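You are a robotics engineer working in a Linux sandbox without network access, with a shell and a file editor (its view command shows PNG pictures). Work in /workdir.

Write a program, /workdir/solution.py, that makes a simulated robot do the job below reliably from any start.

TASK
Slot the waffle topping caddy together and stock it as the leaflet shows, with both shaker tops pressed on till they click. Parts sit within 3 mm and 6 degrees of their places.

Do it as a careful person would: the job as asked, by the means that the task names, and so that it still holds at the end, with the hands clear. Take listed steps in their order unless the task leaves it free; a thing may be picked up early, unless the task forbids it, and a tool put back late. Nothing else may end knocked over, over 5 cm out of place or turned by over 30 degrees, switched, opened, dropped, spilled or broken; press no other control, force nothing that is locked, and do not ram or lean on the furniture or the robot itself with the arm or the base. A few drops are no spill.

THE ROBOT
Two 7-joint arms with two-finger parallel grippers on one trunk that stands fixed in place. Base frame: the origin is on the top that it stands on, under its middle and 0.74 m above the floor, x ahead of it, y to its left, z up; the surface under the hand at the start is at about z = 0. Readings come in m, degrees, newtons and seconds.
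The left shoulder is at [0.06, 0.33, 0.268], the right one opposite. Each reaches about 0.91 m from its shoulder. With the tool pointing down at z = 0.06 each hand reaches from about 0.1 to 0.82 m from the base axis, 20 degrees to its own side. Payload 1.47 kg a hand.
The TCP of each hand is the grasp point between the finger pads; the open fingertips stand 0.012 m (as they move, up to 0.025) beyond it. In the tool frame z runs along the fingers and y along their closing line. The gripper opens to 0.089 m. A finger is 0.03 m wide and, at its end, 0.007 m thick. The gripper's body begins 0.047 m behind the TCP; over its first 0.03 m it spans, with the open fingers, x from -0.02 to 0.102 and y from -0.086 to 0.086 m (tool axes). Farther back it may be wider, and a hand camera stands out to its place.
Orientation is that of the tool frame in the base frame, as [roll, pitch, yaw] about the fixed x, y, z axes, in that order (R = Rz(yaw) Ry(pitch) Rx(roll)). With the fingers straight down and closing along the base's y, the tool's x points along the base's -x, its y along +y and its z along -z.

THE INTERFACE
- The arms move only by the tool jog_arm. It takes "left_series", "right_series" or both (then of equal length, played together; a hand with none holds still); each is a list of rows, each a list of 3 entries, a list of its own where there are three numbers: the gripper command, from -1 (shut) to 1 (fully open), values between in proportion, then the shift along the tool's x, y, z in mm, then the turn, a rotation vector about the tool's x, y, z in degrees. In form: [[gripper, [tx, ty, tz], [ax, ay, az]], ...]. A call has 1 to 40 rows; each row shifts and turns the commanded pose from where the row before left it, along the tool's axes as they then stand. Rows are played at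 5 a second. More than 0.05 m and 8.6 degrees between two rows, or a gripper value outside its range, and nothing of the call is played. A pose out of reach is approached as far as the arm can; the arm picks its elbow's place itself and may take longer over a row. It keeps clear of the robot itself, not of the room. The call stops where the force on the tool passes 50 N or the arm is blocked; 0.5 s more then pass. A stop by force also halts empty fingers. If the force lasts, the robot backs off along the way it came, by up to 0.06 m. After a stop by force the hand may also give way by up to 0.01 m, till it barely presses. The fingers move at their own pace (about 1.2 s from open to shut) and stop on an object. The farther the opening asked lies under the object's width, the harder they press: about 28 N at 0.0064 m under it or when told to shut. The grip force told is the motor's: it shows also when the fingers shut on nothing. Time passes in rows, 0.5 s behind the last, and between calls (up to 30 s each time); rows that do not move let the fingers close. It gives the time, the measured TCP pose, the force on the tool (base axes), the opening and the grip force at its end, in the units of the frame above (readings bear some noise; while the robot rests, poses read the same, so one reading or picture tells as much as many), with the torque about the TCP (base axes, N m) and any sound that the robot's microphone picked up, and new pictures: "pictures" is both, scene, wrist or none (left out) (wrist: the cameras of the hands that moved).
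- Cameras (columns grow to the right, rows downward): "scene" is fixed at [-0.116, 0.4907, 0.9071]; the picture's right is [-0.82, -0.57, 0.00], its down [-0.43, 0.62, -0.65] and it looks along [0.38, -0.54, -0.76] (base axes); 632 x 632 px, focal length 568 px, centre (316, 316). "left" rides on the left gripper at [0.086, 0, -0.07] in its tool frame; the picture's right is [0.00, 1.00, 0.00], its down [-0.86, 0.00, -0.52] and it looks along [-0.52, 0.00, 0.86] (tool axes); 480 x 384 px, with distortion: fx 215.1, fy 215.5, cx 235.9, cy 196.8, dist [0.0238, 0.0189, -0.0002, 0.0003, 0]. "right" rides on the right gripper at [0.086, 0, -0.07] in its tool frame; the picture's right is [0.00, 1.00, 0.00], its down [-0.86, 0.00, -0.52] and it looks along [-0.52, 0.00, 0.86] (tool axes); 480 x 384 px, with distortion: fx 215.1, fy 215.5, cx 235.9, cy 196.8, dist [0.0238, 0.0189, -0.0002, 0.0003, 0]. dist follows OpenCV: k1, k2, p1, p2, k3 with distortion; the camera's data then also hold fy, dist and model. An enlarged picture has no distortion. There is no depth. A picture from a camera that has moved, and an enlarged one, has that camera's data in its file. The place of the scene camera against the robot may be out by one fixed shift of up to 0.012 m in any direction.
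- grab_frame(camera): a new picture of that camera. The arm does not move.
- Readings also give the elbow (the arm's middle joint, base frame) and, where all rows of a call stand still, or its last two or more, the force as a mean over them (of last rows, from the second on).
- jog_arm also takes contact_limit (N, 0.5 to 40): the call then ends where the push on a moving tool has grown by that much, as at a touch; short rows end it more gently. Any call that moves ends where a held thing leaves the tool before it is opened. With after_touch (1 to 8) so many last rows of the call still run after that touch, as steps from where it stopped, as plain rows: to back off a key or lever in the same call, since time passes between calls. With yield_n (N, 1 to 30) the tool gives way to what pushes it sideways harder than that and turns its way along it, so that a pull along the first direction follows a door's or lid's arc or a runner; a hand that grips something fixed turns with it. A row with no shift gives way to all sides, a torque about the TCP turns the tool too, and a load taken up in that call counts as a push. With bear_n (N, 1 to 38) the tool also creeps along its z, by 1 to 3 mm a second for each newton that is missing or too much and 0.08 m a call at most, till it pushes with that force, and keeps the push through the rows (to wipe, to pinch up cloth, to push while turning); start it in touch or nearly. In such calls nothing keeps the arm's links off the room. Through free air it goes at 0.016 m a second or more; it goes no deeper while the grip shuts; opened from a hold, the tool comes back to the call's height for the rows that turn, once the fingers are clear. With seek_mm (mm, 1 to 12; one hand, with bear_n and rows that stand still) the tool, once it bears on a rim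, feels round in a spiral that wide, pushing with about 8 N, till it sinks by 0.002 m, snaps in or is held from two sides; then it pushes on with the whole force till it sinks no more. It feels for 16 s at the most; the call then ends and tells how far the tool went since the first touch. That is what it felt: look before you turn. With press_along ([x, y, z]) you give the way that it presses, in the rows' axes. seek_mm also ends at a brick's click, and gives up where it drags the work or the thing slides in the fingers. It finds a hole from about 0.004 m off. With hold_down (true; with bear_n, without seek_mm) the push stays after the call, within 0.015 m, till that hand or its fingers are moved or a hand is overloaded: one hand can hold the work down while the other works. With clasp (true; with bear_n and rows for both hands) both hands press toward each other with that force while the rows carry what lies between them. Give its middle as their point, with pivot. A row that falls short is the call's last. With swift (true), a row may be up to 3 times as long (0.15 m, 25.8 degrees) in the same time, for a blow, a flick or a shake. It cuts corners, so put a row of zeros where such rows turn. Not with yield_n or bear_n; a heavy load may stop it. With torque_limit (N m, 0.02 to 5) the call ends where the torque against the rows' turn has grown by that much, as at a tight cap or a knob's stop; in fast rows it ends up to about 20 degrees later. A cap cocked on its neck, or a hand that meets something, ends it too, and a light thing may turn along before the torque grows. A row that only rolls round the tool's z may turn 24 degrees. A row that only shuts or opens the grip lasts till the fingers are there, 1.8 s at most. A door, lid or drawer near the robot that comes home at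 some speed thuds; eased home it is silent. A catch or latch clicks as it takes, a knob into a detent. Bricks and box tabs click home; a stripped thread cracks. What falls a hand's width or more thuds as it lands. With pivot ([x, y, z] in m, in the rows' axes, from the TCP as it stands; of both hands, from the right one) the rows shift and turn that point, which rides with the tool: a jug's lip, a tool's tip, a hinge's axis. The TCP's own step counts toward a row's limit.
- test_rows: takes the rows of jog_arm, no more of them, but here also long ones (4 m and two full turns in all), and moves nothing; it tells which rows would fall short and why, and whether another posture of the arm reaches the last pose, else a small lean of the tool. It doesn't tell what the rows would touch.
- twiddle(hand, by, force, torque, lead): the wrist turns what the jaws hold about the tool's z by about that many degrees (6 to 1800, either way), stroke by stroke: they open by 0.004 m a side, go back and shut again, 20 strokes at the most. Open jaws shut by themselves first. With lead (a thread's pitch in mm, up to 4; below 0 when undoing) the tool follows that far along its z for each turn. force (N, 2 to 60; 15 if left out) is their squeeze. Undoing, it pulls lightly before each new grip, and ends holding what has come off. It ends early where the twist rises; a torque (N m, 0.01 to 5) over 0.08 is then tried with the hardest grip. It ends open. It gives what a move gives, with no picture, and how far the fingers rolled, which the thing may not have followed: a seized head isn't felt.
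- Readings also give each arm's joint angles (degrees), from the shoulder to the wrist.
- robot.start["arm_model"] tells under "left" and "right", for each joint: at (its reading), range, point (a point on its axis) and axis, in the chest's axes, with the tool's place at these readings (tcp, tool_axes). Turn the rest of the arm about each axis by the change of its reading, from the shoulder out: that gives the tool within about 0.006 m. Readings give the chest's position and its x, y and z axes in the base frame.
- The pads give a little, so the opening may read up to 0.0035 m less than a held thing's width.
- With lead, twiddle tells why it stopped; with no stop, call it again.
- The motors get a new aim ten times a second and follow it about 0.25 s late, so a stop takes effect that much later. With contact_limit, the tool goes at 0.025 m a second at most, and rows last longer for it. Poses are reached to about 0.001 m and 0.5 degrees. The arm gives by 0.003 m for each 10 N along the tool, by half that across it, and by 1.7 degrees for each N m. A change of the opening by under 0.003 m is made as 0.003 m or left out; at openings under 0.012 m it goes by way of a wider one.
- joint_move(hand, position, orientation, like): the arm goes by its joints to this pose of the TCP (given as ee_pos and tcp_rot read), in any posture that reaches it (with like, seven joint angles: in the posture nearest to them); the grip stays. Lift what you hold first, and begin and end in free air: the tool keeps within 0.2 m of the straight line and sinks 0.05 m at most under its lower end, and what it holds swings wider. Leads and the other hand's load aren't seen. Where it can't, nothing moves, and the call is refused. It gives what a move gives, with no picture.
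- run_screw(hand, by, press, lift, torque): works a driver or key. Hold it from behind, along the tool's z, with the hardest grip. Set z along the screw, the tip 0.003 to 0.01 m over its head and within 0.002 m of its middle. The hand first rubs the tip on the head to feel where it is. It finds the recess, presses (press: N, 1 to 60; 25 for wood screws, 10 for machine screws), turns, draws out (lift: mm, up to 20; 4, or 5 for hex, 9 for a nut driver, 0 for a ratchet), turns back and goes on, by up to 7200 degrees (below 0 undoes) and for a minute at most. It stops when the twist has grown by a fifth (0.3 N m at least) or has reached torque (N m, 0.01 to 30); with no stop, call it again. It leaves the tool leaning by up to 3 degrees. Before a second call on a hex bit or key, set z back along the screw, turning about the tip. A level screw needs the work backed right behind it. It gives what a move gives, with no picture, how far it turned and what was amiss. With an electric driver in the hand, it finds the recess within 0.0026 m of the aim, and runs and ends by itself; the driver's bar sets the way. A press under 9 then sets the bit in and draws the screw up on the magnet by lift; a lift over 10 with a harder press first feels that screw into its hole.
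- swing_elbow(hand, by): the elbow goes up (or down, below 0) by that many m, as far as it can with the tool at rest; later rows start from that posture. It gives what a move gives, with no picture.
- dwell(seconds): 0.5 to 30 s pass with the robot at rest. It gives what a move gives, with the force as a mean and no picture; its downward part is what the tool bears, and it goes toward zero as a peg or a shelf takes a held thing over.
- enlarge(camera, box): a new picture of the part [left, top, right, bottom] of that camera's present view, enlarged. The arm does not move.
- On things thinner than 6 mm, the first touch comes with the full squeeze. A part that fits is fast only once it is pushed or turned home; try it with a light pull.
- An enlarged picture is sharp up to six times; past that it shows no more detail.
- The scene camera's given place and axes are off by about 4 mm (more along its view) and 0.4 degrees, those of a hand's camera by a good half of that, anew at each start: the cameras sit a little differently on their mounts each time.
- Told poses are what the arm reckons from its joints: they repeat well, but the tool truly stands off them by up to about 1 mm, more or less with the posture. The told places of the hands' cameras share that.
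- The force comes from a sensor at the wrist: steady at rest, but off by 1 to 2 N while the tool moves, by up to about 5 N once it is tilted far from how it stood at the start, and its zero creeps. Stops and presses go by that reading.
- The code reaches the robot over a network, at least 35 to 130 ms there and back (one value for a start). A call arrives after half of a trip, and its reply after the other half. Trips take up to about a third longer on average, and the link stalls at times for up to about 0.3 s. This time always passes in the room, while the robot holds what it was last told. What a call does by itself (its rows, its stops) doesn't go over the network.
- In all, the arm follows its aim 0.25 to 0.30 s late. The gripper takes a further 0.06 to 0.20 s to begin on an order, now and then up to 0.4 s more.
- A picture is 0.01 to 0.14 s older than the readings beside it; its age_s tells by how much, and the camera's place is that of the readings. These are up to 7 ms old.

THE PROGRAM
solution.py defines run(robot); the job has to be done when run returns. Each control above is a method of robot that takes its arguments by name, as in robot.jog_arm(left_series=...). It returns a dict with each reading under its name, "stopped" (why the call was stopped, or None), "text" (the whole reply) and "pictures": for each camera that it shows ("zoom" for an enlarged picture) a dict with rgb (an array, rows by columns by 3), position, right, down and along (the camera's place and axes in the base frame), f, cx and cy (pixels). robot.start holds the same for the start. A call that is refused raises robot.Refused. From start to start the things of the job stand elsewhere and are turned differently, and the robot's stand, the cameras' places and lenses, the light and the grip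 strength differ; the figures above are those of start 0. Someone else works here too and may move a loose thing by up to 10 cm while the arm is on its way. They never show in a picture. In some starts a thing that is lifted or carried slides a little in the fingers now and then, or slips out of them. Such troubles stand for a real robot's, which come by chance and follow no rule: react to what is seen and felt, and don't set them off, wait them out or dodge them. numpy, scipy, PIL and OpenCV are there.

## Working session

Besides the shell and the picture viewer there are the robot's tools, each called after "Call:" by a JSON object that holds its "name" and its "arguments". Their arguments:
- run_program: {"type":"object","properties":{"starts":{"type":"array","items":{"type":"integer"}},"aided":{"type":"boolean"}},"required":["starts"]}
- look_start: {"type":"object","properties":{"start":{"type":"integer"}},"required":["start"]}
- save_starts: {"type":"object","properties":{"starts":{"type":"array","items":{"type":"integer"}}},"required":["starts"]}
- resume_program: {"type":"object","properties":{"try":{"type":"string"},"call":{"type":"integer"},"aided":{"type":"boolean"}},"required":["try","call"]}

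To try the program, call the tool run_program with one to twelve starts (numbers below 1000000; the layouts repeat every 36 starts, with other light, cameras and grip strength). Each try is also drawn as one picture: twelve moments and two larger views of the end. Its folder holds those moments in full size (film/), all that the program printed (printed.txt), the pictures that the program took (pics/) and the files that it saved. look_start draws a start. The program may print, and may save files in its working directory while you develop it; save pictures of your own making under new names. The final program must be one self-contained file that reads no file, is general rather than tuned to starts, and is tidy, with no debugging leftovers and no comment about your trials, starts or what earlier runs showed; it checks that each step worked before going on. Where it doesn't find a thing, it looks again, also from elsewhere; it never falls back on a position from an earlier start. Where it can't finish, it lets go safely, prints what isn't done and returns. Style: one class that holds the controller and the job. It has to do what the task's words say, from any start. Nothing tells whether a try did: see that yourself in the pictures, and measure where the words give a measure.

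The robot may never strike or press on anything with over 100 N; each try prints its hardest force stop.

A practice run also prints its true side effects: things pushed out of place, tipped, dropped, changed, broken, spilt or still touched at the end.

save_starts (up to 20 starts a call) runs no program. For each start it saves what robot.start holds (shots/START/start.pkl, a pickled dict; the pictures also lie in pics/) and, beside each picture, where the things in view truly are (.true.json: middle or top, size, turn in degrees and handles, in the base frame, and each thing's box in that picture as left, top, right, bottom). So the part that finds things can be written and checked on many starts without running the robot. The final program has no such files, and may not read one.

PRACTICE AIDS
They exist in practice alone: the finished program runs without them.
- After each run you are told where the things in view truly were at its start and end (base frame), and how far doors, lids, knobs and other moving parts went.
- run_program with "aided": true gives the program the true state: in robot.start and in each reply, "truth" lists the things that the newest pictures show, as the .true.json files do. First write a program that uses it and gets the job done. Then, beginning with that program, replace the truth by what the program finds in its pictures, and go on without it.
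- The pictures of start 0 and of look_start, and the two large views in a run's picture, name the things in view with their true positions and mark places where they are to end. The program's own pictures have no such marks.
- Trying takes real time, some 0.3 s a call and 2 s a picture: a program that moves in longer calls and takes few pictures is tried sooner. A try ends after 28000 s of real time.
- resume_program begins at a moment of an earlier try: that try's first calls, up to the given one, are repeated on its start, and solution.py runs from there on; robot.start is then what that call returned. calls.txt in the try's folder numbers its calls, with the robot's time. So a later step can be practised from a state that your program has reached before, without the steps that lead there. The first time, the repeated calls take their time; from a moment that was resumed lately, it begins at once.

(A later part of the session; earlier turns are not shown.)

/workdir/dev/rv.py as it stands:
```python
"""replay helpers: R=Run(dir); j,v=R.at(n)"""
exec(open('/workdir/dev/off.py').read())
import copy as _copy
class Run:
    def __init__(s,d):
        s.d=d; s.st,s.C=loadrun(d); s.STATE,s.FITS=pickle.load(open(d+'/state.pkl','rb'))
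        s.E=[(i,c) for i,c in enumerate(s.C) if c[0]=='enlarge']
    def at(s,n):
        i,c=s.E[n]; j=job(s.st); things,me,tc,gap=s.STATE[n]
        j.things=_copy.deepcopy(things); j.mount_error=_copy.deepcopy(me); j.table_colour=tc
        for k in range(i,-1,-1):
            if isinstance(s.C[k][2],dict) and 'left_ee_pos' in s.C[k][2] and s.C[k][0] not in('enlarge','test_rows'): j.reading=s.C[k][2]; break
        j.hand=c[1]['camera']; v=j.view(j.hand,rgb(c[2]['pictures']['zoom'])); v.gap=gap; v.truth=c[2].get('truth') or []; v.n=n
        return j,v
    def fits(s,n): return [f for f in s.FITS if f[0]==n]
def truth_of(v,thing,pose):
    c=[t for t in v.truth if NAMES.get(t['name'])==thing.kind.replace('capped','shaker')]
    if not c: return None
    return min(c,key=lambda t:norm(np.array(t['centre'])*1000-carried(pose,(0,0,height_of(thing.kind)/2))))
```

```bash
cd /workdir; cat src/10_motion.py src/20_plan.py
```

```text
    # ------------------------------------------------------------------ moving

    def tool(self, hand):
        """The pose of the TCP as last read."""
        pose = frame(*1000 * np.array(self.reading[hand + "_ee_pos"]))
        pose[:3, :3] = Rotation.from_euler("xyz", self.reading[hand + "_tcp_rot"], degrees=True).as_matrix()
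        return pose

    def gap(self, hand):
        return 1000 * self.reading[hand + "_finger_gap"]

    def rows(self, hand, way, stride):
        """Rows that lead from the hand's aim through the poses of a way, none longer than stride."""
        grip = float(np.clip(2 * self.opening[hand] / FULL_GAP - 1, -1, 1))
        poses = subdivided([self.aim[hand], *way], stride)
        steps = [inverse(one) @ other for one, other in zip(poses, poses[1:])]
        return [[grip, step[:3, 3].tolist(), rotation_vector(step).tolist()] for step in steps]

    def move(self, hand, way, stride=40.0, **options):
        """Moves through the poses of a way and tells whether the move ran to its end."""
        before = self.tool(hand)
        rows = self.rows(hand, way, stride)
        for first in range(0, len(rows), 40):
            self.reading = self.robot.jog_arm(**{hand + "_series": rows[first:first + 40]}, pictures="none", **options)
            if self.reading["stopped"]:
                break
        # Rows add to the pose last commanded, which isn't told: it is reckoned, and drawn towards the readings.
        error = inverse(way[-1]) @ self.tool(hand)
        shift, spin = error[:3, 3], rotation_vector(error)
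        if self.reading["stopped"] or norm(shift) > 2.5 or norm(spin) > 1.2:
            self.aim[hand] = self.tool(hand)
        else:
            self.aim[hand] = way[-1] @ frame(*shift / 3) @ turn(*spin / 3)
        return self.follow_load(hand, before)

    def follow_load(self, hand, before):
        """Takes a hand's load along from the tool's pose before a move, and tells whether the move ran to its end."""
        thing = self.load[hand]
        if thing:
            thing.pose = self.tool(hand) @ inverse(before) @ thing.pose
            if "left the tool" in (self.reading["stopped"] or "") or self.gap(hand) < thing.held.width - 4.5:
                thing.lost, self.load[hand] = True, None
                raise RuntimeError(f"the {thing.name} slipped out of the {hand} hand")
        return not self.reading["stopped"]

    def go(self, hand, way, stride=40.0):
        """Moves through free air and makes sure of the arrival."""
        for _ in range(3):
            if not self.move(hand, way + way[-1:], stride):
                raise RuntimeError(f"the {hand} arm was stopped ({self.reading['stopped']})")
            way = way[-1:]
            error = inverse(way[0]) @ self.tool(hand)
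            if norm(error[:3, 3]) < 2 and norm(rotation_vector(error)) < 0.8:
                return
            if norm(self.reading[hand + "_contact_force"]) > 14:
                raise RuntimeError(f"the {hand} hand has met something")
        if norm(error[:3, 3]) > 8:
            raise RuntimeError(f"the {hand} arm fell short")

    def settle(self, hand, pose, point, tolerance=0.3):
        """Brings a point of the tool frame exactly over its place, always from the same side as the joints stick."""
        aim = pose
        for _ in range(5):
            self.go(hand, [shifted(aim, 2.5, 2.5, 6), shifted(aim, z=4), aim], 8)
            error = inverse(self.tool(hand)) @ pose
            miss = carried(pose, point) - carried(self.tool(hand), point)
            spin = rotation_vector(error)
            if norm(miss[:2]) < tolerance and abs(spin[2]) < tolerance:
                return
            aim = shifted(self.aim[hand], *miss) @ frame(*point) @ turn(*spin) @ frame(*-point)

    def lower(self, hand, depth, stride, limit):
        """Goes straight down until it touches with that force, and tells whether it met nothing."""
        return self.move(hand, [shifted(self.aim[hand], z=-depth)], stride, contact_limit=limit)

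    def lift(self, hand, height, stride=10.0):
        self.go(hand, [shifted(self.aim[hand], z=height)], stride)

    def set_fingers(self, hand, opening):
        self.opening[hand] = opening
        self.move(hand, [self.aim[hand]])

    def reaches(self, hand, way):
        """Whether the arm can follow a way from where it stands."""
        try:
            reply = self.robot.test_rows(**{hand + "_series": self.rows(hand, way[:-1:len(way) // 36 + 1] + way[-1:], 1000)})
        except self.robot.Refused:
            return False
        return "every row is in reach" in reply["text"]

    def polar(self, hand, pose):
        """Bearing and distance of a tool pose from the shoulder, and the tool's yaw against that bearing."""
        offset = pose[:2, 3] - self.shoulder[hand][:2]
        return bearing(offset), norm(offset), wrapped(bearing(pose[:, 0]) - bearing(offset))

    def around_shoulder(self, hand, azimuth, radius, height, twist=0.0):
        x, y, _ = self.shoulder[hand]
        return frame(x, y, height, azimuth) @ frame(radius, 0, 0, twist)

    def arc(self, hand, start, end):
        """A way between two poses that swings round the shoulder and keeps the wrist within its range."""
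        first, last = (np.r_[self.polar(hand, pose), pose[2, 3]] for pose in (start, end))
        count = int(np.max(np.abs(last - first) / (15, 150, 45, 300))) + 1
        way = []
        for part in np.arange(1, count) / count:
            azimuth, radius, twist, height = first + part * (last - first)
            way.append(self.around_shoulder(hand, azimuth, radius, height, twist) @ tilt_between(start, end, part))
        return way + [end]

    def rise(self, hand):
        """Takes a hand straight up as far as the robot's shoulders let it, then out from them and up to where it can fly."""
        if self.aim[hand][2, 3] < 225:
            self.move(hand, [at_height(self.aim[hand], 230)], 20)
        if self.aim[hand][2, 3] < FLIGHT_HEIGHT - 80:
            out = self.eased(self.aim[hand])
            azimuth, radius, twist = self.polar(hand, out)
            self.move(hand, [out, self.eased(self.around_shoulder(hand, azimuth, min(radius, 580), FLIGHT_HEIGHT - 40, twist) @ tilt_of(out))])
        if self.aim[hand][2, 3] < 225:
            raise RuntimeError(f"the {hand} hand can't rise")

    def fly(self, hand, pose):
        """Takes a hand to a pose high over the table, if it is empty or will lie low with the elbow up over the line to it."""
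        self.rise(hand)
        (azimuth, _, twist), (first_azimuth, _, first_twist) = self.polar(hand, pose), self.polar(hand, self.aim[hand])
        if abs(azimuth - first_azimuth) > 105:
            halfway = self.around_shoulder(hand, (azimuth + first_azimuth) / 2, 400, FLIGHT_HEIGHT, (twist + first_twist) / 2)
            if not self.fly(hand, halfway @ pointing_down(0)):
                return False
        roll = np.degrees(np.arcsin(pose[2, 0])) * np.sin(np.radians(twist)) * lies_low(pose)
        like = [MIRROR[hand] * azimuth, -20 + abs(roll) / 3, 0, 115, MIRROR[hand] * roll, 75, -MIRROR[hand] * np.clip(twist + roll / 2, -170, 170)]
        angles, before = Rotation.from_matrix(pose[:3, :3]).as_euler("xyz", degrees=True), self.tool(hand)
        if not self.load[hand] or lies_low(pose):
            with suppress(self.robot.Refused):
                self.reading = self.robot.joint_move(hand=hand, position=(pose[:3, 3] / 1000).tolist(),
                                                     orientation=angles.tolist(), like=[float(a) for a in like])
                self.aim[hand] = self.tool(hand)
                return self.follow_load(hand, before)
        way = self.arc(hand, self.aim[hand], pose) + [pose]
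        return self.reaches(hand, way) and self.move(hand, way)

    def park(self, hand):
        """Swings an arm out to its own side, away from the work."""
        pose = self.around_shoulder(hand, -115 * MIRROR[hand], 450, 420) @ pointing_down(0)
        if apart(pose, self.tool(hand)) > 20 and not self.fly(hand, pose):
            raise RuntimeError(f"the {hand} arm doesn't get out of the way")

    def use(self, hand):
        """Makes room for an arm."""
        self.park(HANDS[1 - HANDS.index(hand)])
        self.hand = hand

    def wait(self, seconds):
        self.reading = self.robot.dwell(seconds=seconds)

    # ---------------------------------------------------------------- planning

    @staticmethod
    def gripper_parts(gap):
        """Points that fill the fingers, their knuckles and the gripper's housing, in the tool frame."""
        tip, inner, elbow = tip_reach(gap), gap / 2, 53 + 0.39 * gap
        finger = np.vstack([box_points((-15, 15), (inner, inner + 7), (tip - 38, tip), 9),
                            box_points((-8.5, 8.5), (inner + 7, inner + 13), (tip - 38, tip - 9), 9)])
        knuckle = np.vstack([box_points((-7, 7), (50, elbow), (-52, -41), 9),
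                             *(np.linspace((x, inner + 13, tip - 38), (x, elbow, -41), 7) for x in (-8, 8))])
        return [finger, knuckle, finger * (1, -1, 1), knuckle * (1, -1, 1), edged_box((-20, 28), (-50, 50), (-77, -46))]

    def hand_points(self, gap):
        """Points that fill the gripper, its camera, the hump on its back and the wrist, in the tool frame."""
        rims = {z: np.radians(np.arange(0, 360, 20 if z < -80 else 8)) for z in range(-80, -300, -26)}
        wrist = [np.c_[45 * np.cos(rim), 45 * np.sin(rim), np.full(len(rim), z)] for z, rim in rims.items()]
        camera, hump = edged_box((28, 102), (-25, 25), (-95, -50)), edged_box((-57, -45), (-20, 20), (-130, -83))
        return np.vstack([*self.gripper_parts(gap), camera, hump, *wrist])

    @staticmethod
    @lru_cache
    def body_points(kind):
        """Points over the underside of a thing and the tops of its prisms, in its own frame."""
        layers = []
        for _, _, length, width, rounding, height in [(*PRISMS[kind][0][:5], 0), *PRISMS[kind]]:
            points = box_points((-length - rounding, length + rounding), (-width - rounding, width + rounding), (0, 0), 14)
            layers.append(points / (np.maximum(norm(points, axis=1, keepdims=True) / rounding, 1) if rounding else 1) + (0, 0, height))
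        return np.vstack(layers)

    def prisms(self, without=(), near=None):
        """The prisms of the things that stand about: x, y, cos, sin, half length, half width, rounding, top."""
        table = []
        for thing in self.things.values():
            if thing.name not in without and not thing.lost and (near is None or norm(thing.pose[:2, 3] - near[0][:2]) < near[1]):
                pose, shapes = thing.pose, PRISMS[thing.kind]
                if fallen(pose):
                    points = carried(pose, self.body_points(thing.kind))
                    middle, size, yaw = cv2.minAreaRect(points[:, :2].astype(np.float32))
                    pose, shapes = frame(*middle, 0, yaw), [(0, 0, size[0] / 2, size[1] / 2, 0, points[:, 2].max())]
                yaw = np.radians(bearing(pose[:, 0]))
                for x, y, length, width, rounding, height in shapes:
                    x, y, top = carried(pose, (x, y, height))
                    table.append((x, y, np.cos(yaw), np.sin(yaw), length, width, rounding, top))
        return np.reshape(table, (-1, 8))

    @staticmethod
    def separation(points, prisms):
        """For each point and prism, how far the point lies beside the prism and how far above it."""
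        x, y, cos, sin, length, width, rounding, top = prisms.T
        dx, dy = points[:, :1] - x, points[:, 1:2] - y
        along, across = np.abs(cos * dx + sin * dy) - length, np.abs(cos * dy - sin * dx) - width
        beside = np.hypot(np.maximum(along, 0), np.maximum(across, 0)) + np.minimum(np.maximum(along, across), 0)
        return beside - rounding, points[:, 2:] - top

    def relief(self, spots, prisms, far, near):
        """The height of the prisms at spots of the table, which fades between two distances from them."""
        beside, above = self.separation(spots, prisms)
        return np.max(-above * ramp(beside, far, near), 1, initial=0)

    def clearance(self, points, prisms):
        beside, above = self.separation(points, prisms)
        return np.min(np.maximum(beside, above))

    def columns(self):
        """The robot's shoulders and its mast, which leans back, as upright axes with the distance that a hand has to keep."""
        return [(self.shoulder[hand][:2], 80) for hand in HANDS] + [((x, 0), 45) for x in (0, -60, -120)]

    def column_room(self, points):
        return np.min([norm(points[:, :2] - axis, axis=1) - margin for axis, margin in self.columns()], 0)

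    def table_room(self, points):
        """How far points lie from the table's edges and from things that have no part in the job."""
        cells = np.rint((points[:, :2] - WORK_AREA[0]) / MAP_STEP).astype(int)
        columns, rows = np.clip(cells, 0, np.array(self.bare_table.shape[::-1]) - 1).T
        return self.bare_table[rows, columns]

    def eased(self, pose):
        """A tool pose moved out from the robot's columns to the nearest place where the hand can turn freely."""
        shifts = np.mgrid[0:201:10, -200:201:10].reshape(2, -1).T
        free = self.column_room(pose[:2, 3] + shifts) > 140
        return shifted(pose, *shifts[np.argmin(norm(shifts, axis=1) + 1000 * ~free)])

    def heights_needed(self, poses, points, prisms, margin):
        """How high each of some tool poses has to be for points of the tool frame to clear the table by a margin and all prisms by two."""
        heights = []
        for pose in poses:
            swept = carried(at_height(pose, 0), points)
            beside, above = self.separation(swept, prisms)
            heights.append(margin - np.min(above[beside < margin] - margin, initial=swept[:, 2].min()))
        return np.array(heights)

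    def route(self, hand, start, end, points, prisms):
        """A way from one pose to another that rises as far as points of the tool frame need to pass over all prisms."""
        def across(first, last):
            if apart(first, last) < 40 and norm(rotation_vector(inverse(first) @ last)) < 10:
                return [first, last]
            return [first, self.eased(first), *self.arc(hand, self.eased(first), self.eased(last)), last]

        level = across(at_height(start, 0), at_height(end, 0))
        safe = self.heights_needed(subdivided(level, 20), points, prisms, 18 if len(level) > 2 else 2).max()
        if min(slant(start), slant(end)) < 140:
            safe = max(safe, 260)
        return across(*(at_height(pose, max(safe, pose[2, 3])) for pose in (start, end))) + [end]

    def harm_map(self, hand, end, places, yaws):
        """For each yaw of the tool and each place, the harm that it would do if the load fell there."""
        thing, spots, shape = self.load[hand], places.reshape(-1, 3), places.shape[:2]
        prisms = self.prisms((thing.name,))
        relief = self.relief(spots, prisms, 26, 6) + 1000 * (self.column_room(spots) < 15) + 120 * (self.table_room(spots) == 0)
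        room = np.minimum(self.separation(spots, prisms)[0].min(1), self.table_room(spots) - 30)
        offset = (spots - self.shoulder[hand])[:, :2]
        harm = (1 if thing.kind in ROUND else 8) + 12 * ramp(room, 60, 24) + 20 * ramp(np.abs(norm(offset, axis=1) - 440), 250, 320)
        harms = []
        for yaw in yaws:
            swept = self.envelope(hand) @ (frame(yaw=yaw) @ tilt_of(end))[:3, :3].T
            swept = swept[np.argsort(swept[:, 2])]
            cells, lowest = np.unique(np.rint(swept[:, :2] / WAY_STEP).astype(int), axis=0, return_index=True)
            fall = np.max([np.roll(relief.reshape(shape), -cell, (0, 1)) - z for cell, z in zip(cells, swept[lowest, 2] - swept[0, 2])], 0)
            harms.append(fall / 8 + (harm + 300 * ramp(np.abs(wrapped(yaw - bearing(offset.T))), 150, 175)).reshape(shape))
        return np.array(harms)

    def low_way(self, hand, end):
        """A way that keeps a load low and over bare table, where a fall does least harm."""
        start = self.aim[hand]
        ends = np.array([(bearing(pose[:, 0]) % 360, *pose[:2, 3]) for pose in (start, end)])
        low, high, step = np.r_[0, ends.min(0)[1:] - 260], ends.max(0) + 260, (15, WAY_STEP, WAY_STEP)
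        places = np.moveaxis(np.mgrid[low[1]:high[1]:WAY_STEP, low[2]:high[2]:WAY_STEP, 0:1], 0, -1)[:, :, 0]
        cells = cheapest_path(self.harm_map(hand, end, places, range(0, 360, 15)), *np.rint((ends - low) / step).astype(int))
        track = np.vstack([ends[0], ends[0], low + cells[1:-1] * step, ends[1], ends[1]])
        track[:, 0] = np.unwrap(track[:, 0], period=360)
        for _ in range(4):
            track[1:-1] = (track[:-2] + 2 * track[1:-1] + track[2:]) / 4
        poses = [frame(x, y, 0, yaw) @ tilt_between(start, end, index / (len(track) - 1)) for index, (yaw, x, y) in enumerate(track)]
        needed = self.heights_needed(poses, self.envelope(hand), self.prisms((self.load[hand].name,)), 12)
        steps = np.abs(np.arange(len(poses)) - np.arange(len(poses))[:, None])
        way = [at_height(pose, z) for pose, z in zip(poses, np.max(needed - 16 * np.maximum(steps - 2, 0), 1))]
        return [way[0], *way[:-1:2], way[-1], end]

    def hoist(self, hand, pose):
        """Takes a load to a pose over all that stands between; a tool that will lie low comes down with the elbow raised."""
        if lies_low(pose):
            self.overlook(hand, pose, self.polar(hand, pose)[2])
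            self.fly(hand, at_height(pose, FLIGHT_HEIGHT - 100))
            with suppress(self.robot.Refused):
                self.reading = self.robot.swing_elbow(hand=hand, by=0.3)
            if pose[2, 3] < 110 and abs(self.reading[hand + "_joint angles"][-1]) < 90:
                raise RuntimeError(f"the {hand} wrist would hang under the tool")
        self.go(hand, self.way_to(hand, pose), 12 if lies_low(pose) else 35)

    def carry(self, hand, pose):
        """Takes a load to a pose, and makes sure that it hasn't slid in the fingers before it passes near or over anything."""
        way = apart(pose, self.aim[hand]) > 40 and min(slant(pose), slant(self.aim[hand])) > 140 and self.low_way(hand, pose)
        if not way or not self.reaches(hand, way):
            return self.hoist(hand, pose)
        thing = self.load[hand]
        body, prisms = carried(inverse(self.tool(hand)) @ thing.pose, self.body_points(thing.kind)), self.prisms((thing.name,))
        room = [self.separation(carried(step, body), prisms)[0].min() for step in way]
        stops = [0]
        for index in range(3, len(way)):
            comes_near = index > stops[-1] + 5 and 4 <= min(room[index - 1:index + 3]) and room[index] < 40
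            if comes_near or room[index] < 4 <= room[index - 1]:
                stops.append(index)
        for first, last in zip(stops, [*stops[1:], None]):
            if first and norm((self.measure_grasp(hand) - thing.held.grasp)[:3, 3]) > 11:
                raise RuntimeError(f"the {thing.name} has slid in the {hand} hand")
            self.go(hand, way[first:last], 35)

    def envelope(self, hand):
        """The points of a hand and of what it holds, in the tool frame."""
        thing = self.load[hand]
        if thing:
            return self.loaded_points(thing.kind, inverse(thing.pose) @ self.tool(hand), thing.held.width)
        return self.hand_points(self.opening[hand])

    def loaded_points(self, kind, grasp, width):
        return np.vstack([self.hand_points(width), carried(inverse(grasp), self.body_points(kind))])

    def way_to(self, hand, pose):
        held = (self.load[hand].name,) if self.load[hand] else ()
        return self.route(hand, self.aim[hand], pose, self.envelope(hand), self.prisms(held))

    def strain(self, hand, pose):
        """A cost for how near a tool pose lies to the limits of the arm; a tool that lies low needs bare table under it."""
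        if lies_low(pose) and self.table_room(np.linspace(pose[:3, 3], carried(pose, WRIST), 10)).min() < 60:
            return np.inf
        wrist = carried(pose, WRIST) - self.shoulder[hand]
        stretch = np.hypot(norm(wrist[:2]) - 76, wrist[2])
        _, radius, twist = self.polar(hand, pose)
        camera = norm(carried(pose, (102, 0, -70))[:2] - self.shoulder[hand][:2])
        outward = pose[:2, 2] @ wrist[:2] / norm(wrist[:2])
        forearm = self.shoulder[hand][2] + wrist[2] + 100 * min(outward, 0)
        if not 100 < stretch < 655 or camera < 85 or outward > 0.55 or forearm < 62:
            return np.inf
        excess = [(170 - stretch) / 20, (stretch - 560) / 30, (abs(twist) - 125) / 25, (170 - camera) / 40]
        return np.sum(np.maximum(excess, 0) ** 2) + abs(twist) / 400 + radius / 1000

    def in_caddy(self, pose):
        return np.all(np.abs(carried(inverse(self.things["base"].pose), pose[:3, 3])[:2]) < (100, 64))

    def opening_for(self, thing):
        width, opening, _ = GRIPS[thing.kind]
        if self.crowded_by_board(thing) is not None:
            return width + 9
        return width + 6 if self.in_caddy(thing.pose) else opening

    def grasps(self, thing):
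        """The ways to hold a thing: the tool's pose in its frame, its width there and the opening on the way to it."""
        width, _, tips = GRIPS[thing.kind]
        for lean in (0, 10, 20, 30, -10, -20):
            corner = 12 * abs(np.sin(np.radians(lean))) * (thing.kind in ROUND)
            yield frame(z=tips + corner) @ pointing_down(lean) @ frame(z=-tip_reach(width)), width, self.opening_for(thing)
        for kinds, width, opening, depth, leans, grips in SIDE_GRIPS:
            for lean, (x, z, spin) in product(leans, grips) if fallen(thing.pose) and thing.kind in kinds else ():
                yield frame(x, 0, z) @ turn(*spin) @ pointing_down(lean) @ frame(z=depth - tip_reach(width)), width, opening

    def options(self, thing, goals, hands):
        """Ways to take a thing and to set it at one of its goals, the best first."""
        beside_board = ("board",) if self.crowded_by_board(thing) is not None else ()
        prisms = self.prisms(without=(thing.name, *beside_board))
        spins = range(0, 360, 15) if thing.kind in ROUND else (0, 180)

        def crowding(pose, hand_points, least):
            points = carried(pose, hand_points)
            room = min(self.clearance(points, prisms), points[:, 2].min() + 1 + fallen(thing.pose))
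            free = self.column_room(points).min()
            if room <= least or free <= 0 or slant(pose) < 140 and self.clearance(carried(pose, [WRIST]), prisms) < 100:
                return np.inf
            return 40 / (room - least + 1) + 20 / (free + 5)

        def one_sided(goal):
            """A thing that is only laid down lies best where either hand can go on with it."""
            return abs(goal[1, 3]) / 25 * (fallen(goal) and thing.kind != "top")

        found = []
        for index, (grasp, width, opening) in enumerate(self.grasps(thing)):
            open_hand, shut_hand = self.hand_points(opening), self.hand_points(width + 5)
            if fallen(thing.pose):
                open_hand = np.vstack([open_hand, open_hand - (0, 0, self.hover_height(thing))])
            picks = [(spin, thing.pose @ frame(yaw=spin) @ grasp) for spin in spins]
            picks = [(spin, pick) for spin, pick in picks if slant(pick) > 125]
            ends = [(hand, goal, self.strain(hand, goal @ grasp)) for hand in hands for goal in goals if picks]
            ends = [(hand, goal, end + crowding(goal @ grasp, shut_hand, -1) / 4 + one_sided(goal)) for hand, goal, end in ends if np.isfinite(end)]
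            for spin, pick in picks:
                cost = crowding(pick, open_hand, -3 if self.in_caddy(thing.pose) else 1) + (180 - slant(pick)) / (3 if beside_board else 6)
                starts = {hand: cost + self.strain(hand, pick) + 0.4 * (hand != self.hand) + thing.tried.count((hand, index)) ** 3 for hand in hands}
                found += [SimpleNamespace(cost=starts[hand] + end, hand=hand, spin=spin, index=index, grasp=grasp, width=width, opening=opening, goal=goal)
                          for hand, goal, end in ends if np.isfinite(starts[hand] + end)]
        return sorted(found, key=lambda option: option.cost)

    def attitudes(self, thing):
        """How a thing is best set down, and failing that: as it lies, with either of two sides up.

        A thing that is upside down can't be stood up in one go: a top or divider is set on edge to tip over, other things come to lie.
        """
        def resting(pose):
            return shifted(pose, z=-carried(pose, self.edges(thing.kind)[:, 0])[:, 2].min())

        if slant(thing.pose) < 135:
            yield [frame()]
        elif thing.kind in ROUND:
            yield [resting(turn(0, 71 if thing.kind == "top" else 90, 0))]
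        elif thing.kind == "divider":
            yield [resting(turn(roll, 0, 0)) for roll in (142, -142)]
        if slant(thing.pose) > 45:
            level = levelled(thing.kind, thing.pose @ frame(yaw=bearing(-thing.pose[2]))) if thing.kind in ROUND else turn(90, 0, 0)
            yield [resting(level @ frame(yaw=yaw)) for yaw in (0, 180)]

    def free_spots(self, thing, attitudes):
        """Poses on the bare table near the caddy in which a thing has room round it."""
        spots = map_places(self.bare_table.shape, WORK_AREA)[::5, ::5].reshape(-1, 3)
        prisms, found = self.prisms((thing.name,)), []
        from_base, from_thing = (norm(spots - pose[:3, 3], axis=1) for pose in (self.things["base"].pose, thing.pose))
        for yaw in range(0, 360, 30):
            along = [spots + frame(yaw=yaw)[:3, 0] * PRISMS[thing.kind][0][2] * part for part in np.linspace(-1, 1, 5)]
            room = np.min([np.minimum(self.separation(places, prisms)[0].min(1), self.table_room(places)) for places in along], 0)
            cost = from_base + from_thing / 2 + 5 * np.maximum(100 - room, 0) + 3 * np.maximum(190 - self.column_room(spots), 0)
            cost[(room < 45) | (from_base < 150)] = np.inf
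            if fallen(attitudes[0]):
                cost[(room < 90) | (self.column_room(spots) < 150) | (self.column_room(spots) > 480)] = np.inf
            for _ in range(30 if fallen(thing.pose) else 8):
                if np.isfinite(cost.min()):
                    found += [frame(*spots[cost.argmin()], yaw) @ centred(thing.kind, attitude) for attitude in attitudes]
                    cost[norm(spots - spots[cost.argmin()], axis=1) < 70] = np.inf
        return found
```

```bash
cd /workdir; cat dev/t39.py; cat dev/held.py; ls runs | tail -20; nproc
```

```text
exec(open('/workdir/dev/rv.py').read())
exec(open('/workdir/dev/plain.py').read().replace("exec(open('/workdir/dev/off.py').read())",""))
A=Run('/workdir/runs/065_start209'); j,v0=A.at(57); P=Plain('064_start209'); t=j.things['second divider']; j.load['right']=t
rel=inverse(v0.tool)@t.pose; rel0=rel; ims=[]
for c in (196,198,200,210,217,230,238,246,259):
    v=j.view('right',P.pic(c)); v.gap=v0.gap; j.look_at=lambda *a:v; t.pose=v.tool@rel
    F=[]; rf=CaddyJob.refine
    j.refine=lambda *a:(F.append(rf(j,*a)),F[-1])[1]
    s=j.see_load('right'); rel=inverse(v.tool)@s
    print(c,' | '.join('%s %.1f q%.2f'%((inverse(v.tool@rel0)@p)[:3,3].round(1),rotation_vector(inverse(v.tool@rel0)@p)[1],q) for p,q in F))
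    if c in(198,200,210,217,246,259): ims.append(draw(j,v,t,s,str(c)))
sheet(ims,3)
j.refine=lambda *a:rf(j,*a); ims=[]
for c in (196,198,200,210,217,230,246,259):
    v=j.view('right',P.pic(c)); v.gap=v0.gap; row=[]
    for z in range(2,-20,-2):
        p0=v.tool@rel0@frame(3.8*(c>220),0,z); p,q=j.refine([v],posed(t,p0),(1,1,1,0,1,.5),p0@frame(z=30)); row.append((q,z,p))
    print(c,' '.join('%d:%.2f'%(z,q) for q,z,p in row))
    if c in(200,210): ims.append(cv2.resize(draw(j,v,t,max(row,key=lambda r:r[0])[2],str(c))[:,160:320],None,fx=2,fy=2)); ims.append(cv2.resize(v.rgb.astype(np.uint8)[:,160:320],None,fx=2,fy=2))
sheet(ims,4)
"""held.py RUN... : replays the chain of held fits of round things; compares with the truth"""
exec(open('/workdir/dev/rv.py').read())
from multiprocessing import Pool
cv2.setNumThreads(1)
exec(os.environ.get('PRE',''))
KINDS=os.environ.get('KINDS','jar bottle shaker capped').split()
def chains(d):
    R=Run(d); L=[l.split() for l in open(d+'/log.txt')]; out=[]; cur=None
    for l in L:
        if len(l)>1 and l[1]=='CHOOSE': cur=[]; out.append(cur)
        elif len(l)>3 and l[3] in('held','see') and cur is not None and len(R.fits(int(l[1][1:])))>=3:
            n=int(l[1][1:])
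            if n not in cur: cur.append(n)
    return R,[c for c in out if len(c)>1]
def one(d):
    try: R,CH=chains(d)
    except FileNotFoundError: return []
    res=[]
    for ch in CH:
        name=R.fits(ch[0])[0][1]; j,v=R.at(ch[0]); t=j.things[name]
        if t.kind not in KINDS or fallen(t.pose): continue
        h=j.hand; j.load[h]=t; j.look_at=lambda *a:v; j.tool=lambda h:v.tool
        rel0=inverse(v.tool)@t.pose; t.distortion=np.eye(4)
        s=j.see_load(h); dist=np.eye(4) if s is None else inverse(t.pose)@s
        T=truth_of(v,t,t.pose)
        if T is None: continue
        c0=carried(inverse(v.tool),np.array(T['centre'])*1000); rel=rel0
        for n in ch[1:]:
            j,v=R.at(n); t=j.things[name]; j.load[h]=t; j.look_at=lambda *a:v; j.tool=lambda h:v.tool
            t.pose=v.tool@rel; t.distortion=dist
            try: j.measure_grasp(h); ok=1
            except RuntimeError: ok=0
            rel=inverse(v.tool)@t.pose; e=inverse(rel0)@rel; T=truth_of(v,t,t.pose)
            if T is None: continue
            true=(carried(inverse(v.tool),np.array(T['centre'])*1000)-c0)@rel0[:3,:3]; mid=(0,0,height_of(t.kind)/2)
            res.append((d[-12:],name,ch[0],n,ok,true,T['tilt'],carried(e,mid)-mid,e[:3,3],rotation_vector(e)[1],rotation_vector(dist)[1],slant(t.pose)))
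            if not ok: break
    return res
if __name__=='__main__':
    D=sorted(sum((glob.glob(f'/workdir/runs/{r}_*') for r in sys.argv[2:]),[]))
    A=sum(Pool(os.cpu_count()).map(one,D,1),[]); pickle.dump(A,open(f'/workdir/tmp/held_{sys.argv[1]}.pkl','wb'))
    still=[a for a in A if norm(a[5])<2]; moved=[a for a in A if norm(a[5])>=2]
    P=np.abs([a[9] for a in still]); F=np.abs([a[8][0] for a in still])
    print(len(still),'still; pitch>1,2,4:',[(P>x).sum() for x in(1,2,4)],'foot>.5,1,2:',[(F>x).sum() for x in(.5,1,2)],'rms',np.sqrt(np.mean(P**2)).round(2),np.sqrt(np.mean(F**2)).round(2),'fail',sum(not a[4] for a in still))
    for k in STOCK:
        S=[a for a in still if a[1]==k]; S and print('  ',k,len(S),sum(abs(a[9])>1.5 for a in S),'distortion pitch',np.percentile([a[10] for a in S],[2,16,50,84,98]))
    seen=set()
    for a in moved:
        if (a[0],a[2]) not in seen: print(*a[:5],'true',a[5],a[6],'est',a[7],round(a[9],1),'slant',round(a[11],1))
        seen.add((a[0],a[2]))
062_start183
062_start185
062_start201
063_start171
063_start194
063_start201
063_start206
064_start207
064_start208
064_start209
064_start210
064_start211
064_start212
064_start213
064_start214
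064_start215
064_start216
064_start217
064_start218
065_start209
2
```

```bash
cd /workdir; cat src/40_find.py
```

```text
    # ----------------------------------------------------------------- finding

    def trust(self, view):
        """How much each pixel of a view tells: nothing where the gripper is, and most straight down."""
        rows, columns = np.indices(view.rgb.shape[:2])
        rays = np.dstack([columns - view.centre[0], rows - view.centre[1], 0 * rows + view.f])
        trust = (np.minimum(rays @ view.told[2, :3] / norm(rays, axis=2), 0) ** 2).astype(np.float32)
        for part in self.gripper_parts(view.gap):
            outline = self.pixels(view, carried(inverse(view.told) @ view.tool, part))
            cv2.fillConvexPoly(trust, cv2.convexHull(outline.astype(np.int32)), 0)
        return cv2.erode(trust, np.ones((9, 9)))

    def homography(self, view, height, area):
        """Maps the cells of a level plane over an area, which is given by its corners, to the pixels of a view."""
        plane = inverse(self.camera(view)) @ frame(*area[0], height)
        lens = np.array([[view.f, 0, view.centre[0]], [0, view.f, view.centre[1]], [0, 0, 1]])
        return lens @ plane[:3, [0, 1, 3]] * (MAP_STEP, MAP_STEP, 1)

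    def flatten(self, view, image, height, area):
        """An image of a view as it falls on a level plane."""
        size = [round(side / MAP_STEP) + 1 for side in np.subtract(area[1], area[0])]
        return cv2.warpPerspective(image.astype(np.float32), self.homography(view, height, area), size, flags=cv2.INTER_LINEAR | cv2.WARP_INVERSE_MAP)

    def learn_table_colour(self, hand, views):
        """Takes the commonest colour in front of the robot for that of the table."""
        samples = []
        for view in views:
            flat = self.flatten(view, np.dstack([np.log(view.rgb + 4), self.trust(view)]), 0, ((60, -420), (440, 420)))
            samples.append(flat[cv2.erode(flat[..., 3], np.ones((3, 3))) > 0.3, :3])
        samples = np.vstack(samples)
        middle = np.median(samples, 0)
        for width in (0.15, 0.08, 0.05):
            off = samples - middle
            middle = np.median(samples[(np.ptp(off, axis=1) < width) & (np.abs(off[:, 1]) < 0.5)], 0)
        self.table_colour[hand] = middle.astype(np.float32)

    def colour_maps(self, views, colour, heights, area):
        """For each height, a map of the share of the views that show a colour there."""
        images = [np.dstack([self.likeness(v.hand, v.rgb, colour), np.ones(v.rgb.shape[:2])]) * self.trust(v)[..., None] for v in views]
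        sums = [sum(self.flatten(view, image, height, area) for view, image in zip(views, images)) for height in heights]
        return [total[..., 0] / (total[..., 1] + 0.15) for total in sums]

    def circle_map(self, views, radius, height, area):
        """A map of how clearly the views show a level circle round each point."""
        total = 0
        for view in views:
            flat = self.flatten(view, np.dstack([np.log(cv2.GaussianBlur(view.rgb, (0, 0), 0.8).mean(2) + 4), self.trust(view)]), height, area)
            dy, dx = np.gradient(flat[..., 0])
            trust = cv2.erode(flat[..., 1], np.ones((3, 3)))
            weight = trust / (dx ** 2 + dy ** 2 + 0.02 ** 2)
            total += np.dstack([(dx ** 2 - dy ** 2) * weight, 2 * dx * dy * weight, trust])
        y, x = np.mgrid[-9:10, -9:10] * MAP_STEP
        ring, angle = ramp(np.abs(np.hypot(x, y) - radius), 6, 2), 2 * np.arctan2(y, x)
        return sum(cv2.filter2D(total[..., i] / (total[..., 2] + 0.15), -1, ring * wave(angle) / ring.sum())
                   for i, wave in enumerate((np.cos, np.sin)))

    def candidates(self, views, thing, area, foot=0.0):
        """The likeliest poses for a standing thing: its layers show its colour, bare table is round it, and nothing else stands there."""
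        layers = np.array([(x, y, 1, 0, *rest) for x, y, *rest in PATTERNS[thing.kind]], float)
        heights, colour = layers[:, -1] + foot, "table" if thing.kind == "capped" else thing.colour
        table = self.colour_maps(views, "table", [0], area)[0]
        maps = self.colour_maps(views, colour, heights, area)
        if thing.kind == "bottle":
            maps[-1:] = self.colour_maps(views, "white", heights[-1:], area)
        extent = int(np.max(np.hypot(layers[:, 4], np.abs(layers[:, 1]) + layers[:, 5]) + layers[:, 6] + 35) / MAP_STEP)
        y, x = np.mgrid[-extent:extent + 1, -extent:extent + 1] * MAP_STEP
        best, best_yaw = np.zeros_like(table), np.zeros_like(table)
        for yaw in [0] if thing.kind in ROUND else range(-120, -59, 3) if thing.kind == "leaflet" else range(-180, 0, 4):
            beside, _ = self.separation(carried(frame(yaw=-yaw), np.c_[x.ravel(), y.ravel(), 0 * x.ravel()]), layers)
            beside = beside.T.reshape(-1, *x.shape)
            around = (beside.min(0) > 8) * (beside.min(0) < 32) * 1.0
            around /= around.sum()
            masks = [mask / mask.sum() - around * (colour != "table") for mask in ramp(beside, 2, -2)]
            score = np.prod([np.maximum(cv2.filter2D(layer, -1, mask), 0.02) for layer, mask in zip(maps, masks)], 0) ** (1 / len(maps))
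            if colour == "table":
                score = ramp(score, 0.2, 0.6) * self.circle_map(views, layers[0, -2], heights[0], area)
            score *= ramp(cv2.filter2D(table, -1, around), 0.1, 0.45)
            best_yaw[score > best] = yaw
            best = np.maximum(best, score)
        places = map_places(best.shape, area)
        likely = best > 0.15
        contents = [part.name for part in self.things.values() if part.placed and thing.kind == "base"]
        room = self.separation(places[likely], self.prisms((thing.name, "rest", *contents)))[0].min(1)
        best[likely] *= room > np.max(layers[:, 5] + layers[:, 6]) + (20 if thing.kind == "divider" else -8)
        found = []
        while best.max() > 0.15 and len(found) < 5:
            row, column = np.unravel_index(best.argmax(), best.shape)
            found.append(frame(*places[row, column, :2], foot, best_yaw[row, column]))
            cv2.circle(best, (int(column), int(row)), extent * 2 // 3, 0, -1)
        return found

    def colour_volume(self, views, thing, colour, area):
        """How far the views speak for (1) or against (-1) a colour at each cell over an area, where no known thing hides it."""
        heights = np.arange(0, 200, MAP_STEP)
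        shape = self.flatten(views[0], views[0].rgb, 0, area).shape[:2]
        spots = map_places(shape, area).reshape(-1, 3)
        unlike = [other.name for other in self.things.values() if other.colour != colour]
        reliefs = np.dstack([self.relief(spots, self.prisms((thing.name, *without)), 4, 3).reshape(shape) for without in ((), unlike)])
        votes = weights = 0
        for view in views:
            ground = np.zeros((*view.rgb.shape[:2], 2))
            for height in heights:
                met = cv2.warpPerspective(reliefs, self.homography(view, height, area), view.rgb.shape[1::-1], flags=cv2.INTER_NEAREST) > height
                ground[met] = height
            vote = 2 * self.likeness(view.hand, view.rgb, colour) - 1
            vote = np.where((ground[..., 1] > 0) & (ground[..., 1] >= ground[..., 0]), np.minimum(vote, 0.3), vote)
            image = np.dstack([vote, self.trust(view), ground[..., 0]])
            vote, trust, hiding = np.moveaxis([self.flatten(view, image, height, area) for height in heights], -1, 0)
            trust = trust * (hiding <= heights[:, None, None])
            votes, weights = votes + vote * trust, weights + trust
        return np.where(self.table_room(spots).reshape(shape) > 0, (votes - 0.1) / (weights + 0.2), -1)

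    def probes(self, kind, count):
        """Points in and round a thing, in its own frame, which of them lie inside it, and which of those in a white band."""
        corners = self.edges(kind)[:, 0]
        points = np.random.default_rng(0).uniform(corners.min(0) - 12, corners.max(0) + 12, (count, 3)) * (1, kind in ROUND, 1)
        inside = self.within(kind, points)
        return points, inside, inside & np.any([(low < points[:, 2]) & (points[:, 2] < high) for low, high in WHITE_BANDS.get(kind, [])], 0)

    def fallen_candidates(self, views, thing, area):
        """The likeliest poses for a thing that may lie any way up: its inside shows its colours and its surroundings don't."""
        chance, middle = np.random.default_rng(0), np.array([0, 0, height_of(thing.kind) / 2])
        points, inside, white = self.probes(thing.kind, 500)
        weight = np.where(inside, 1 / inside.sum(), -0.5 / (~inside).sum())
        volume = np.array([self.colour_volume(views, thing, colour, area).T for colour in (thing.colour, "white")])
        volume = np.pad(volume, [(0, 0)] + [(1, 1)] * 3, constant_values=-1)
        origin = np.r_[area[0], 0] - MAP_STEP

        def rating(places, spins):
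            placed = places[:, None] + (points - middle) @ spins.transpose(0, 2, 1)
            cells = np.clip(np.rint((placed - origin) / MAP_STEP).astype(int), (0, 0, 1), np.array(volume.shape[1:]) - 1)
            sunk = np.maximum(-placed[:, inside, 2].min(1), 0)
            return volume[(white.astype(int), *np.moveaxis(cells, -1, 0))] @ weight - sunk / 40

        odds = np.exp(8 * volume[0].ravel())
        places = origin + MAP_STEP * np.transpose(np.unravel_index(chance.choice(odds.size, 6000, p=odds / odds.sum()), volume[0].shape))
        spins = Rotation.from_quat(chance.normal(size=(len(places), 4))).as_matrix()
        scores = rating(places, spins)
        for size, count in zip(np.geomspace(12, 0.8, 150), np.geomspace(1500, 60, 150).astype(int)):
            places, spins, scores = (array[np.argsort(-scores)[:count]] for array in (places, spins, scores))
            moves = chance.normal(0, size, (2, count, 3)) * chance.random((2, count, 1))
            trial = places + moves[0], spins @ Rotation.from_rotvec(moves[1] / 35).as_matrix()
            rated = rating(*trial)
            better = rated > scores
            places[better], spins[better], scores[better] = trial[0][better], trial[1][better], rated[better]
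        found = []
        for index in np.argsort(-scores):
            pose = frame(*places[index]) @ turn(*rotation_vector(spins[index])) @ frame(*-middle)
            if all(norm(pose[:3, 3] - other[:3, 3]) > 12 for other in found):
                found.append(pose)
        return found[:3]

    def colour_fit(self, views, thing):
        """The share of a thing's skin that shows the colour that it should."""
        points, inside, white = self.probes(thing.kind, 2500)
        agreement = [0]
        for view in views:
            near_side = np.sign(carried(inverse(thing.pose), view.told[:3, 3])[1])
            skin = points[inside] + (0, near_side * (PLATES[thing.kind][0] / 2 if thing.kind in PLATES else 0), 0)
            rgb = self.sample(view.rgb, self.pixels(view, carried(inverse(self.camera(view)) @ thing.pose, skin))[None])[0]
            right = np.abs(self.likeness(view.hand, rgb, thing.colour) - white[inside] * (thing.colour != "white"))
            agreement.extend(right[~self.hidden(view, thing, thing.pose, skin)])
        return np.mean(agreement)

    def upended(self, kind, pose):
        return pose @ frame(z=self.edges(kind)[:, 0, 2].max()) @ turn(0, 180, 0)

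    def grounded(self, kind, pose):
        """A thing's pose brought down or up onto the floor under it, if that is near."""
        points = carried(pose, self.edges(kind)[:, 0])
        lowest = frame(*points[points[:, 2].argmin()])
        in_rest = np.all(np.abs((inverse(self.things["rest"].pose) @ pose)[:2, 3]) < 70) and not fallen(pose)
        drop = lowest[2, 3] - (FLOOR if self.in_caddy(lowest) and kind != "base" else REST_FLOOR * in_rest)
        return shifted(pose, z=-drop * (drop < 6))

    def examine(self, views, thing, guesses):
        """The pose of a thing that fits close views best, starting from guesses, after how well it fits."""
        def refit(spread):
            pose, quality = self.refine(views, trial, spread, frame(*middle_of(thing.kind, trial.pose)))
            trial.pose = pose @ frame(yaw=bearing(-pose[2]) * (thing.kind in ROUND))
            lowest = carried(pose, self.edges(thing.kind)[:, 0])[:, 2].min()
            return quality * (1 + pose[2, 2] / 12) * ramp(lowest, -12, -4)

        trial, fits = posed(thing, None), [(0.0, thing.pose)]
        for trial.pose in guesses if len(views) > 1 else []:
            for spread in ((10, 10, 12, 0, 0, 0), (8,) * 6, (8, 8, 8, 0, 0, 0)):
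                refit(spread)
            fits.append((refit((8,) * 6) * self.colour_fit(views, trial), trial.pose))
            trial.pose = levelled(thing.kind, trial.pose)
            fits.append((1.1 * refit((3, 3, 4, 0, 0, 2)) * self.colour_fit(views, trial), trial.pose))
        return max(fits, key=lambda fit: fit[0])

    def overlook(self, hand, pose, twist=0.0):
        """Takes a hand high up, in front of the robot's mast, to where its camera looks down on a place."""
        azimuth, distance, _ = self.polar(hand, pose)
        azimuth, radius = MIRROR[hand] * min(MIRROR[hand] * azimuth, 80), np.clip(distance, 260, 480)
        lean = -np.clip((distance - radius) / 8, 0, 25)
        return self.fly(hand, self.around_shoulder(hand, azimuth, radius, 370, twist) @ pointing_down(lean))

    def nearest_hand(self, pose):
        loaded = [hand for hand in HANDS if self.load[hand]]
        return min(loaded or HANDS, key=lambda hand: self.polar(hand, pose)[1] + 200 * (hand != self.hand))

    def find(self, thing, poses, aside=0.0):
        """Looks, from above or from aside, whether a thing is at one of some poses."""
        last_seen = thing.pose
        for pose in poses:
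            self.note(thing, pose)
            self.use(self.nearest_hand(pose))
            if self.overlook(self.hand, shifted(pose, y=aside)) and self.locate(self.hand, thing, 14, 5):
                thing.lost = False
                return True
        self.note(thing, last_seen)
        return False

    def views_round(self, place, reach):
        """Views from all round of what lies within some reach of a place."""
        self.use(self.nearest_hand(frame(*place)))
        over = frame(*place, self.polar(self.hand, frame(*place))[0])
        corners = place + box_points((-reach, reach), (-reach, reach), (0, 0), 999)
        return [self.look(self.hand, corners) for x, y in VIEWPOINTS if self.overlook(self.hand, over @ frame(x, y))]

    def trace(self, thing, guesses):
        """Examines the places of some guesses one after the other, and yields what examine tells of each."""
        while guesses:
            places = np.array([middle_of(thing.kind, pose) for pose in guesses])
            near = norm(places - places[0], axis=1) < 40
            views = self.views_round(places[0], max(height_of(thing.kind) / 2, PRISMS[thing.kind][0][2], 24) + 18)
            yield self.examine(views, thing, list(compress(guesses, near)))
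            guesses = list(compress(guesses, ~near))

    def survey(self, swing=0.0):
        """Views of the whole table, from places swung round the shoulders by some angle; one camera stands in for a glaring one."""
        def sweep(hand, places):
            self.use(hand)
            return [self.look(hand) for azimuth, radius, lean in places
                    if self.fly(hand, self.around_shoulder(hand, azimuth + swing, radius, 420) @ pointing_down(lean))]

        views = {hand: sweep(hand, SURVEY[hand]) for hand in [hand for hand in HANDS if self.load[hand]] or HANDS}
        for hand in views.keys() - self.table_colour.keys():
            self.learn_table_colour(hand, views[hand])
        for hand, other in (HANDS, HANDS[::-1]):
            if hand in views and self.glares(other):
                return views[hand] + sweep(hand, np.multiply(SURVEY_ACROSS, (MIRROR[hand], 1, 1)))
        return sum(views.values(), [])

    def search(self, thing):
        """Looks for a thing that has moved or fallen, round the place where it was last seen and then over the whole table."""
        x, y = thing.pose[:2, 3]
        anchor, seats = self.seats(thing)
        likely = [self.grounded(thing.kind, thing.pose)]
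        if thing is not anchor and apart(thing.pose, anchor.pose @ seats[0]) < 60:
            likely.append(anchor.pose @ seats[0])
        fits = [(0.0, thing.pose)]
        for area in (((x - 240, y - 240), (x + 240, y + 240)),) * 2 + (WORK_AREA,):
            self.wait(3)
            views = self.survey() if area is WORK_AREA else self.views_round((x, y, 0), 200)
            guesses = [self.grounded(thing.kind, pose) for pose in self.candidates(views, thing, area)] if views else []
            if thing.kind in ("base", "top", "capped") and self.find(thing, guesses + [pose for pose in likely if not fallen(pose)]):
                return
            if thing.kind in ("base", "top"):
                guesses = [self.upended("top", pose) for pose in guesses[:2] if thing.kind == "top"]
            elif views:
                lying = self.fallen_candidates(views, thing, area)
                guesses = lying + [self.upended(thing.kind, pose) for pose in lying] + guesses[:2] + likely
            for fit in self.trace(thing, guesses):
                fits.append(fit)
                if fit[0] > SURE_FIT:
                    break
            if fits[-1][0] > SURE_FIT:
                break
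        score, pose = max(fits, key=lambda fit: fit[0])
        if score < FAIR_FIT:
            raise RuntimeError(f"the {thing.name} can't be found")
        thing.pose, thing.lost = self.grounded(thing.kind, pose), False

    def recover(self, thing):
        """Finds a lost thing and the things round it, which it may have pushed; those in the caddy are checked later."""
        last_seen = thing.pose
        self.search(thing)
        for other in self.things.values():
            near = min(apart(other.pose, pose) for pose in (last_seen, thing.pose)) < 90 + sum(PRISMS[t.kind][0][2] for t in (thing, other))
            other.jolted |= near and other.placed
            if near and other is not thing and other.kind in GOOD_FIT and not other.placed and not self.find(other, [other.pose]):
                with suppress(RuntimeError):
                    self.search(other)

    def take_stock(self):
        """Finds all parts, the leaflet and the bare table, and sets the cameras right."""
        wanted = [("base", "base", "brown", 0), ("board", "board", "wood", REST_FLOOR), *((name, "divider", "wood", REST_FLOOR) for name in DIVIDERS),
                  *((name, kind, colour, 0) for name, (kind, colour, _, _) in STOCK.items() if colour != "white"),
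                  ("sign", "sign", "green", 0), ("sugar shaker", "shaker", "white", 0), *((name, "top", "table", 0) for name in TOPS)]
        for name, kind, colour, _ in [("leaflet", "leaflet", "cream", 0), *wanted]:
            self.add(name, kind, frame(), colour).lost = True
        views = []
        for side in (0, 1, -1):
            views += self.survey(11 * side)
            self.find_leaflet(views)
            for name, _, _, foot in wanted:
                if self.things[name].lost:
                    self.find(self.things[name], self.candidates(views, self.things[name], WORK_AREA, foot), 120 * side)
            missing = [name for name, _, _, _ in wanted if self.things[name].lost]
            if not missing:
                break
        else:
            raise RuntimeError("not found: " + ", ".join(missing))
        first, second, board = (self.things[name] for name in (*DIVIDERS, "board"))
        if apart(first.pose, board.pose) < apart(second.pose, board.pose):
            first.pose, second.pose = second.pose, first.pose
        self.add("rest", "rest", at_height(second.pose, 0))
        self.map_table(views)
        for hand in sorted(HANDS, key=lambda hand: hand != self.hand):
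            self.calibrate(hand)
        if not self.calibrated:
            raise RuntimeError("no camera gets a good view of the base")

    def find_leaflet(self, views):
        """Finds the leaflet, which leans back and faces the robot, so that the arms can keep clear of it."""
        leaflet, fits = self.things["leaflet"], []
        for pose in self.candidates(views, leaflet, ((300, -1100), (1000, 500))):
            page = pose @ frame(y=-98) @ turn(-29, 0, 0)
            found, quality = self.refine(views, posed(leaflet, page), (16, 16, 0, 0, 0, 5), pose)
            fits.append((quality, found @ inverse(page) @ pose))
        if fits:
            leaflet.pose, leaflet.lost = max(fits, key=lambda fit: fit[0])[1], False

    def map_table(self, views):
        """Maps how far each place is from where the table ends or carries something that isn't part of the job."""
        table = self.colour_maps(views, "table", [0], WORK_AREA)[0] > 0.4
        beside, _ = self.separation(map_places(table.shape, WORK_AREA)[~table], self.prisms(("leaflet", "post", "left arm", "right arm")))
        table[~table] = beside.min(1) < 60
        self.bare_table = MAP_STEP * cv2.distanceTransform(table.astype(np.uint8), cv2.DIST_L2, 5)
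```

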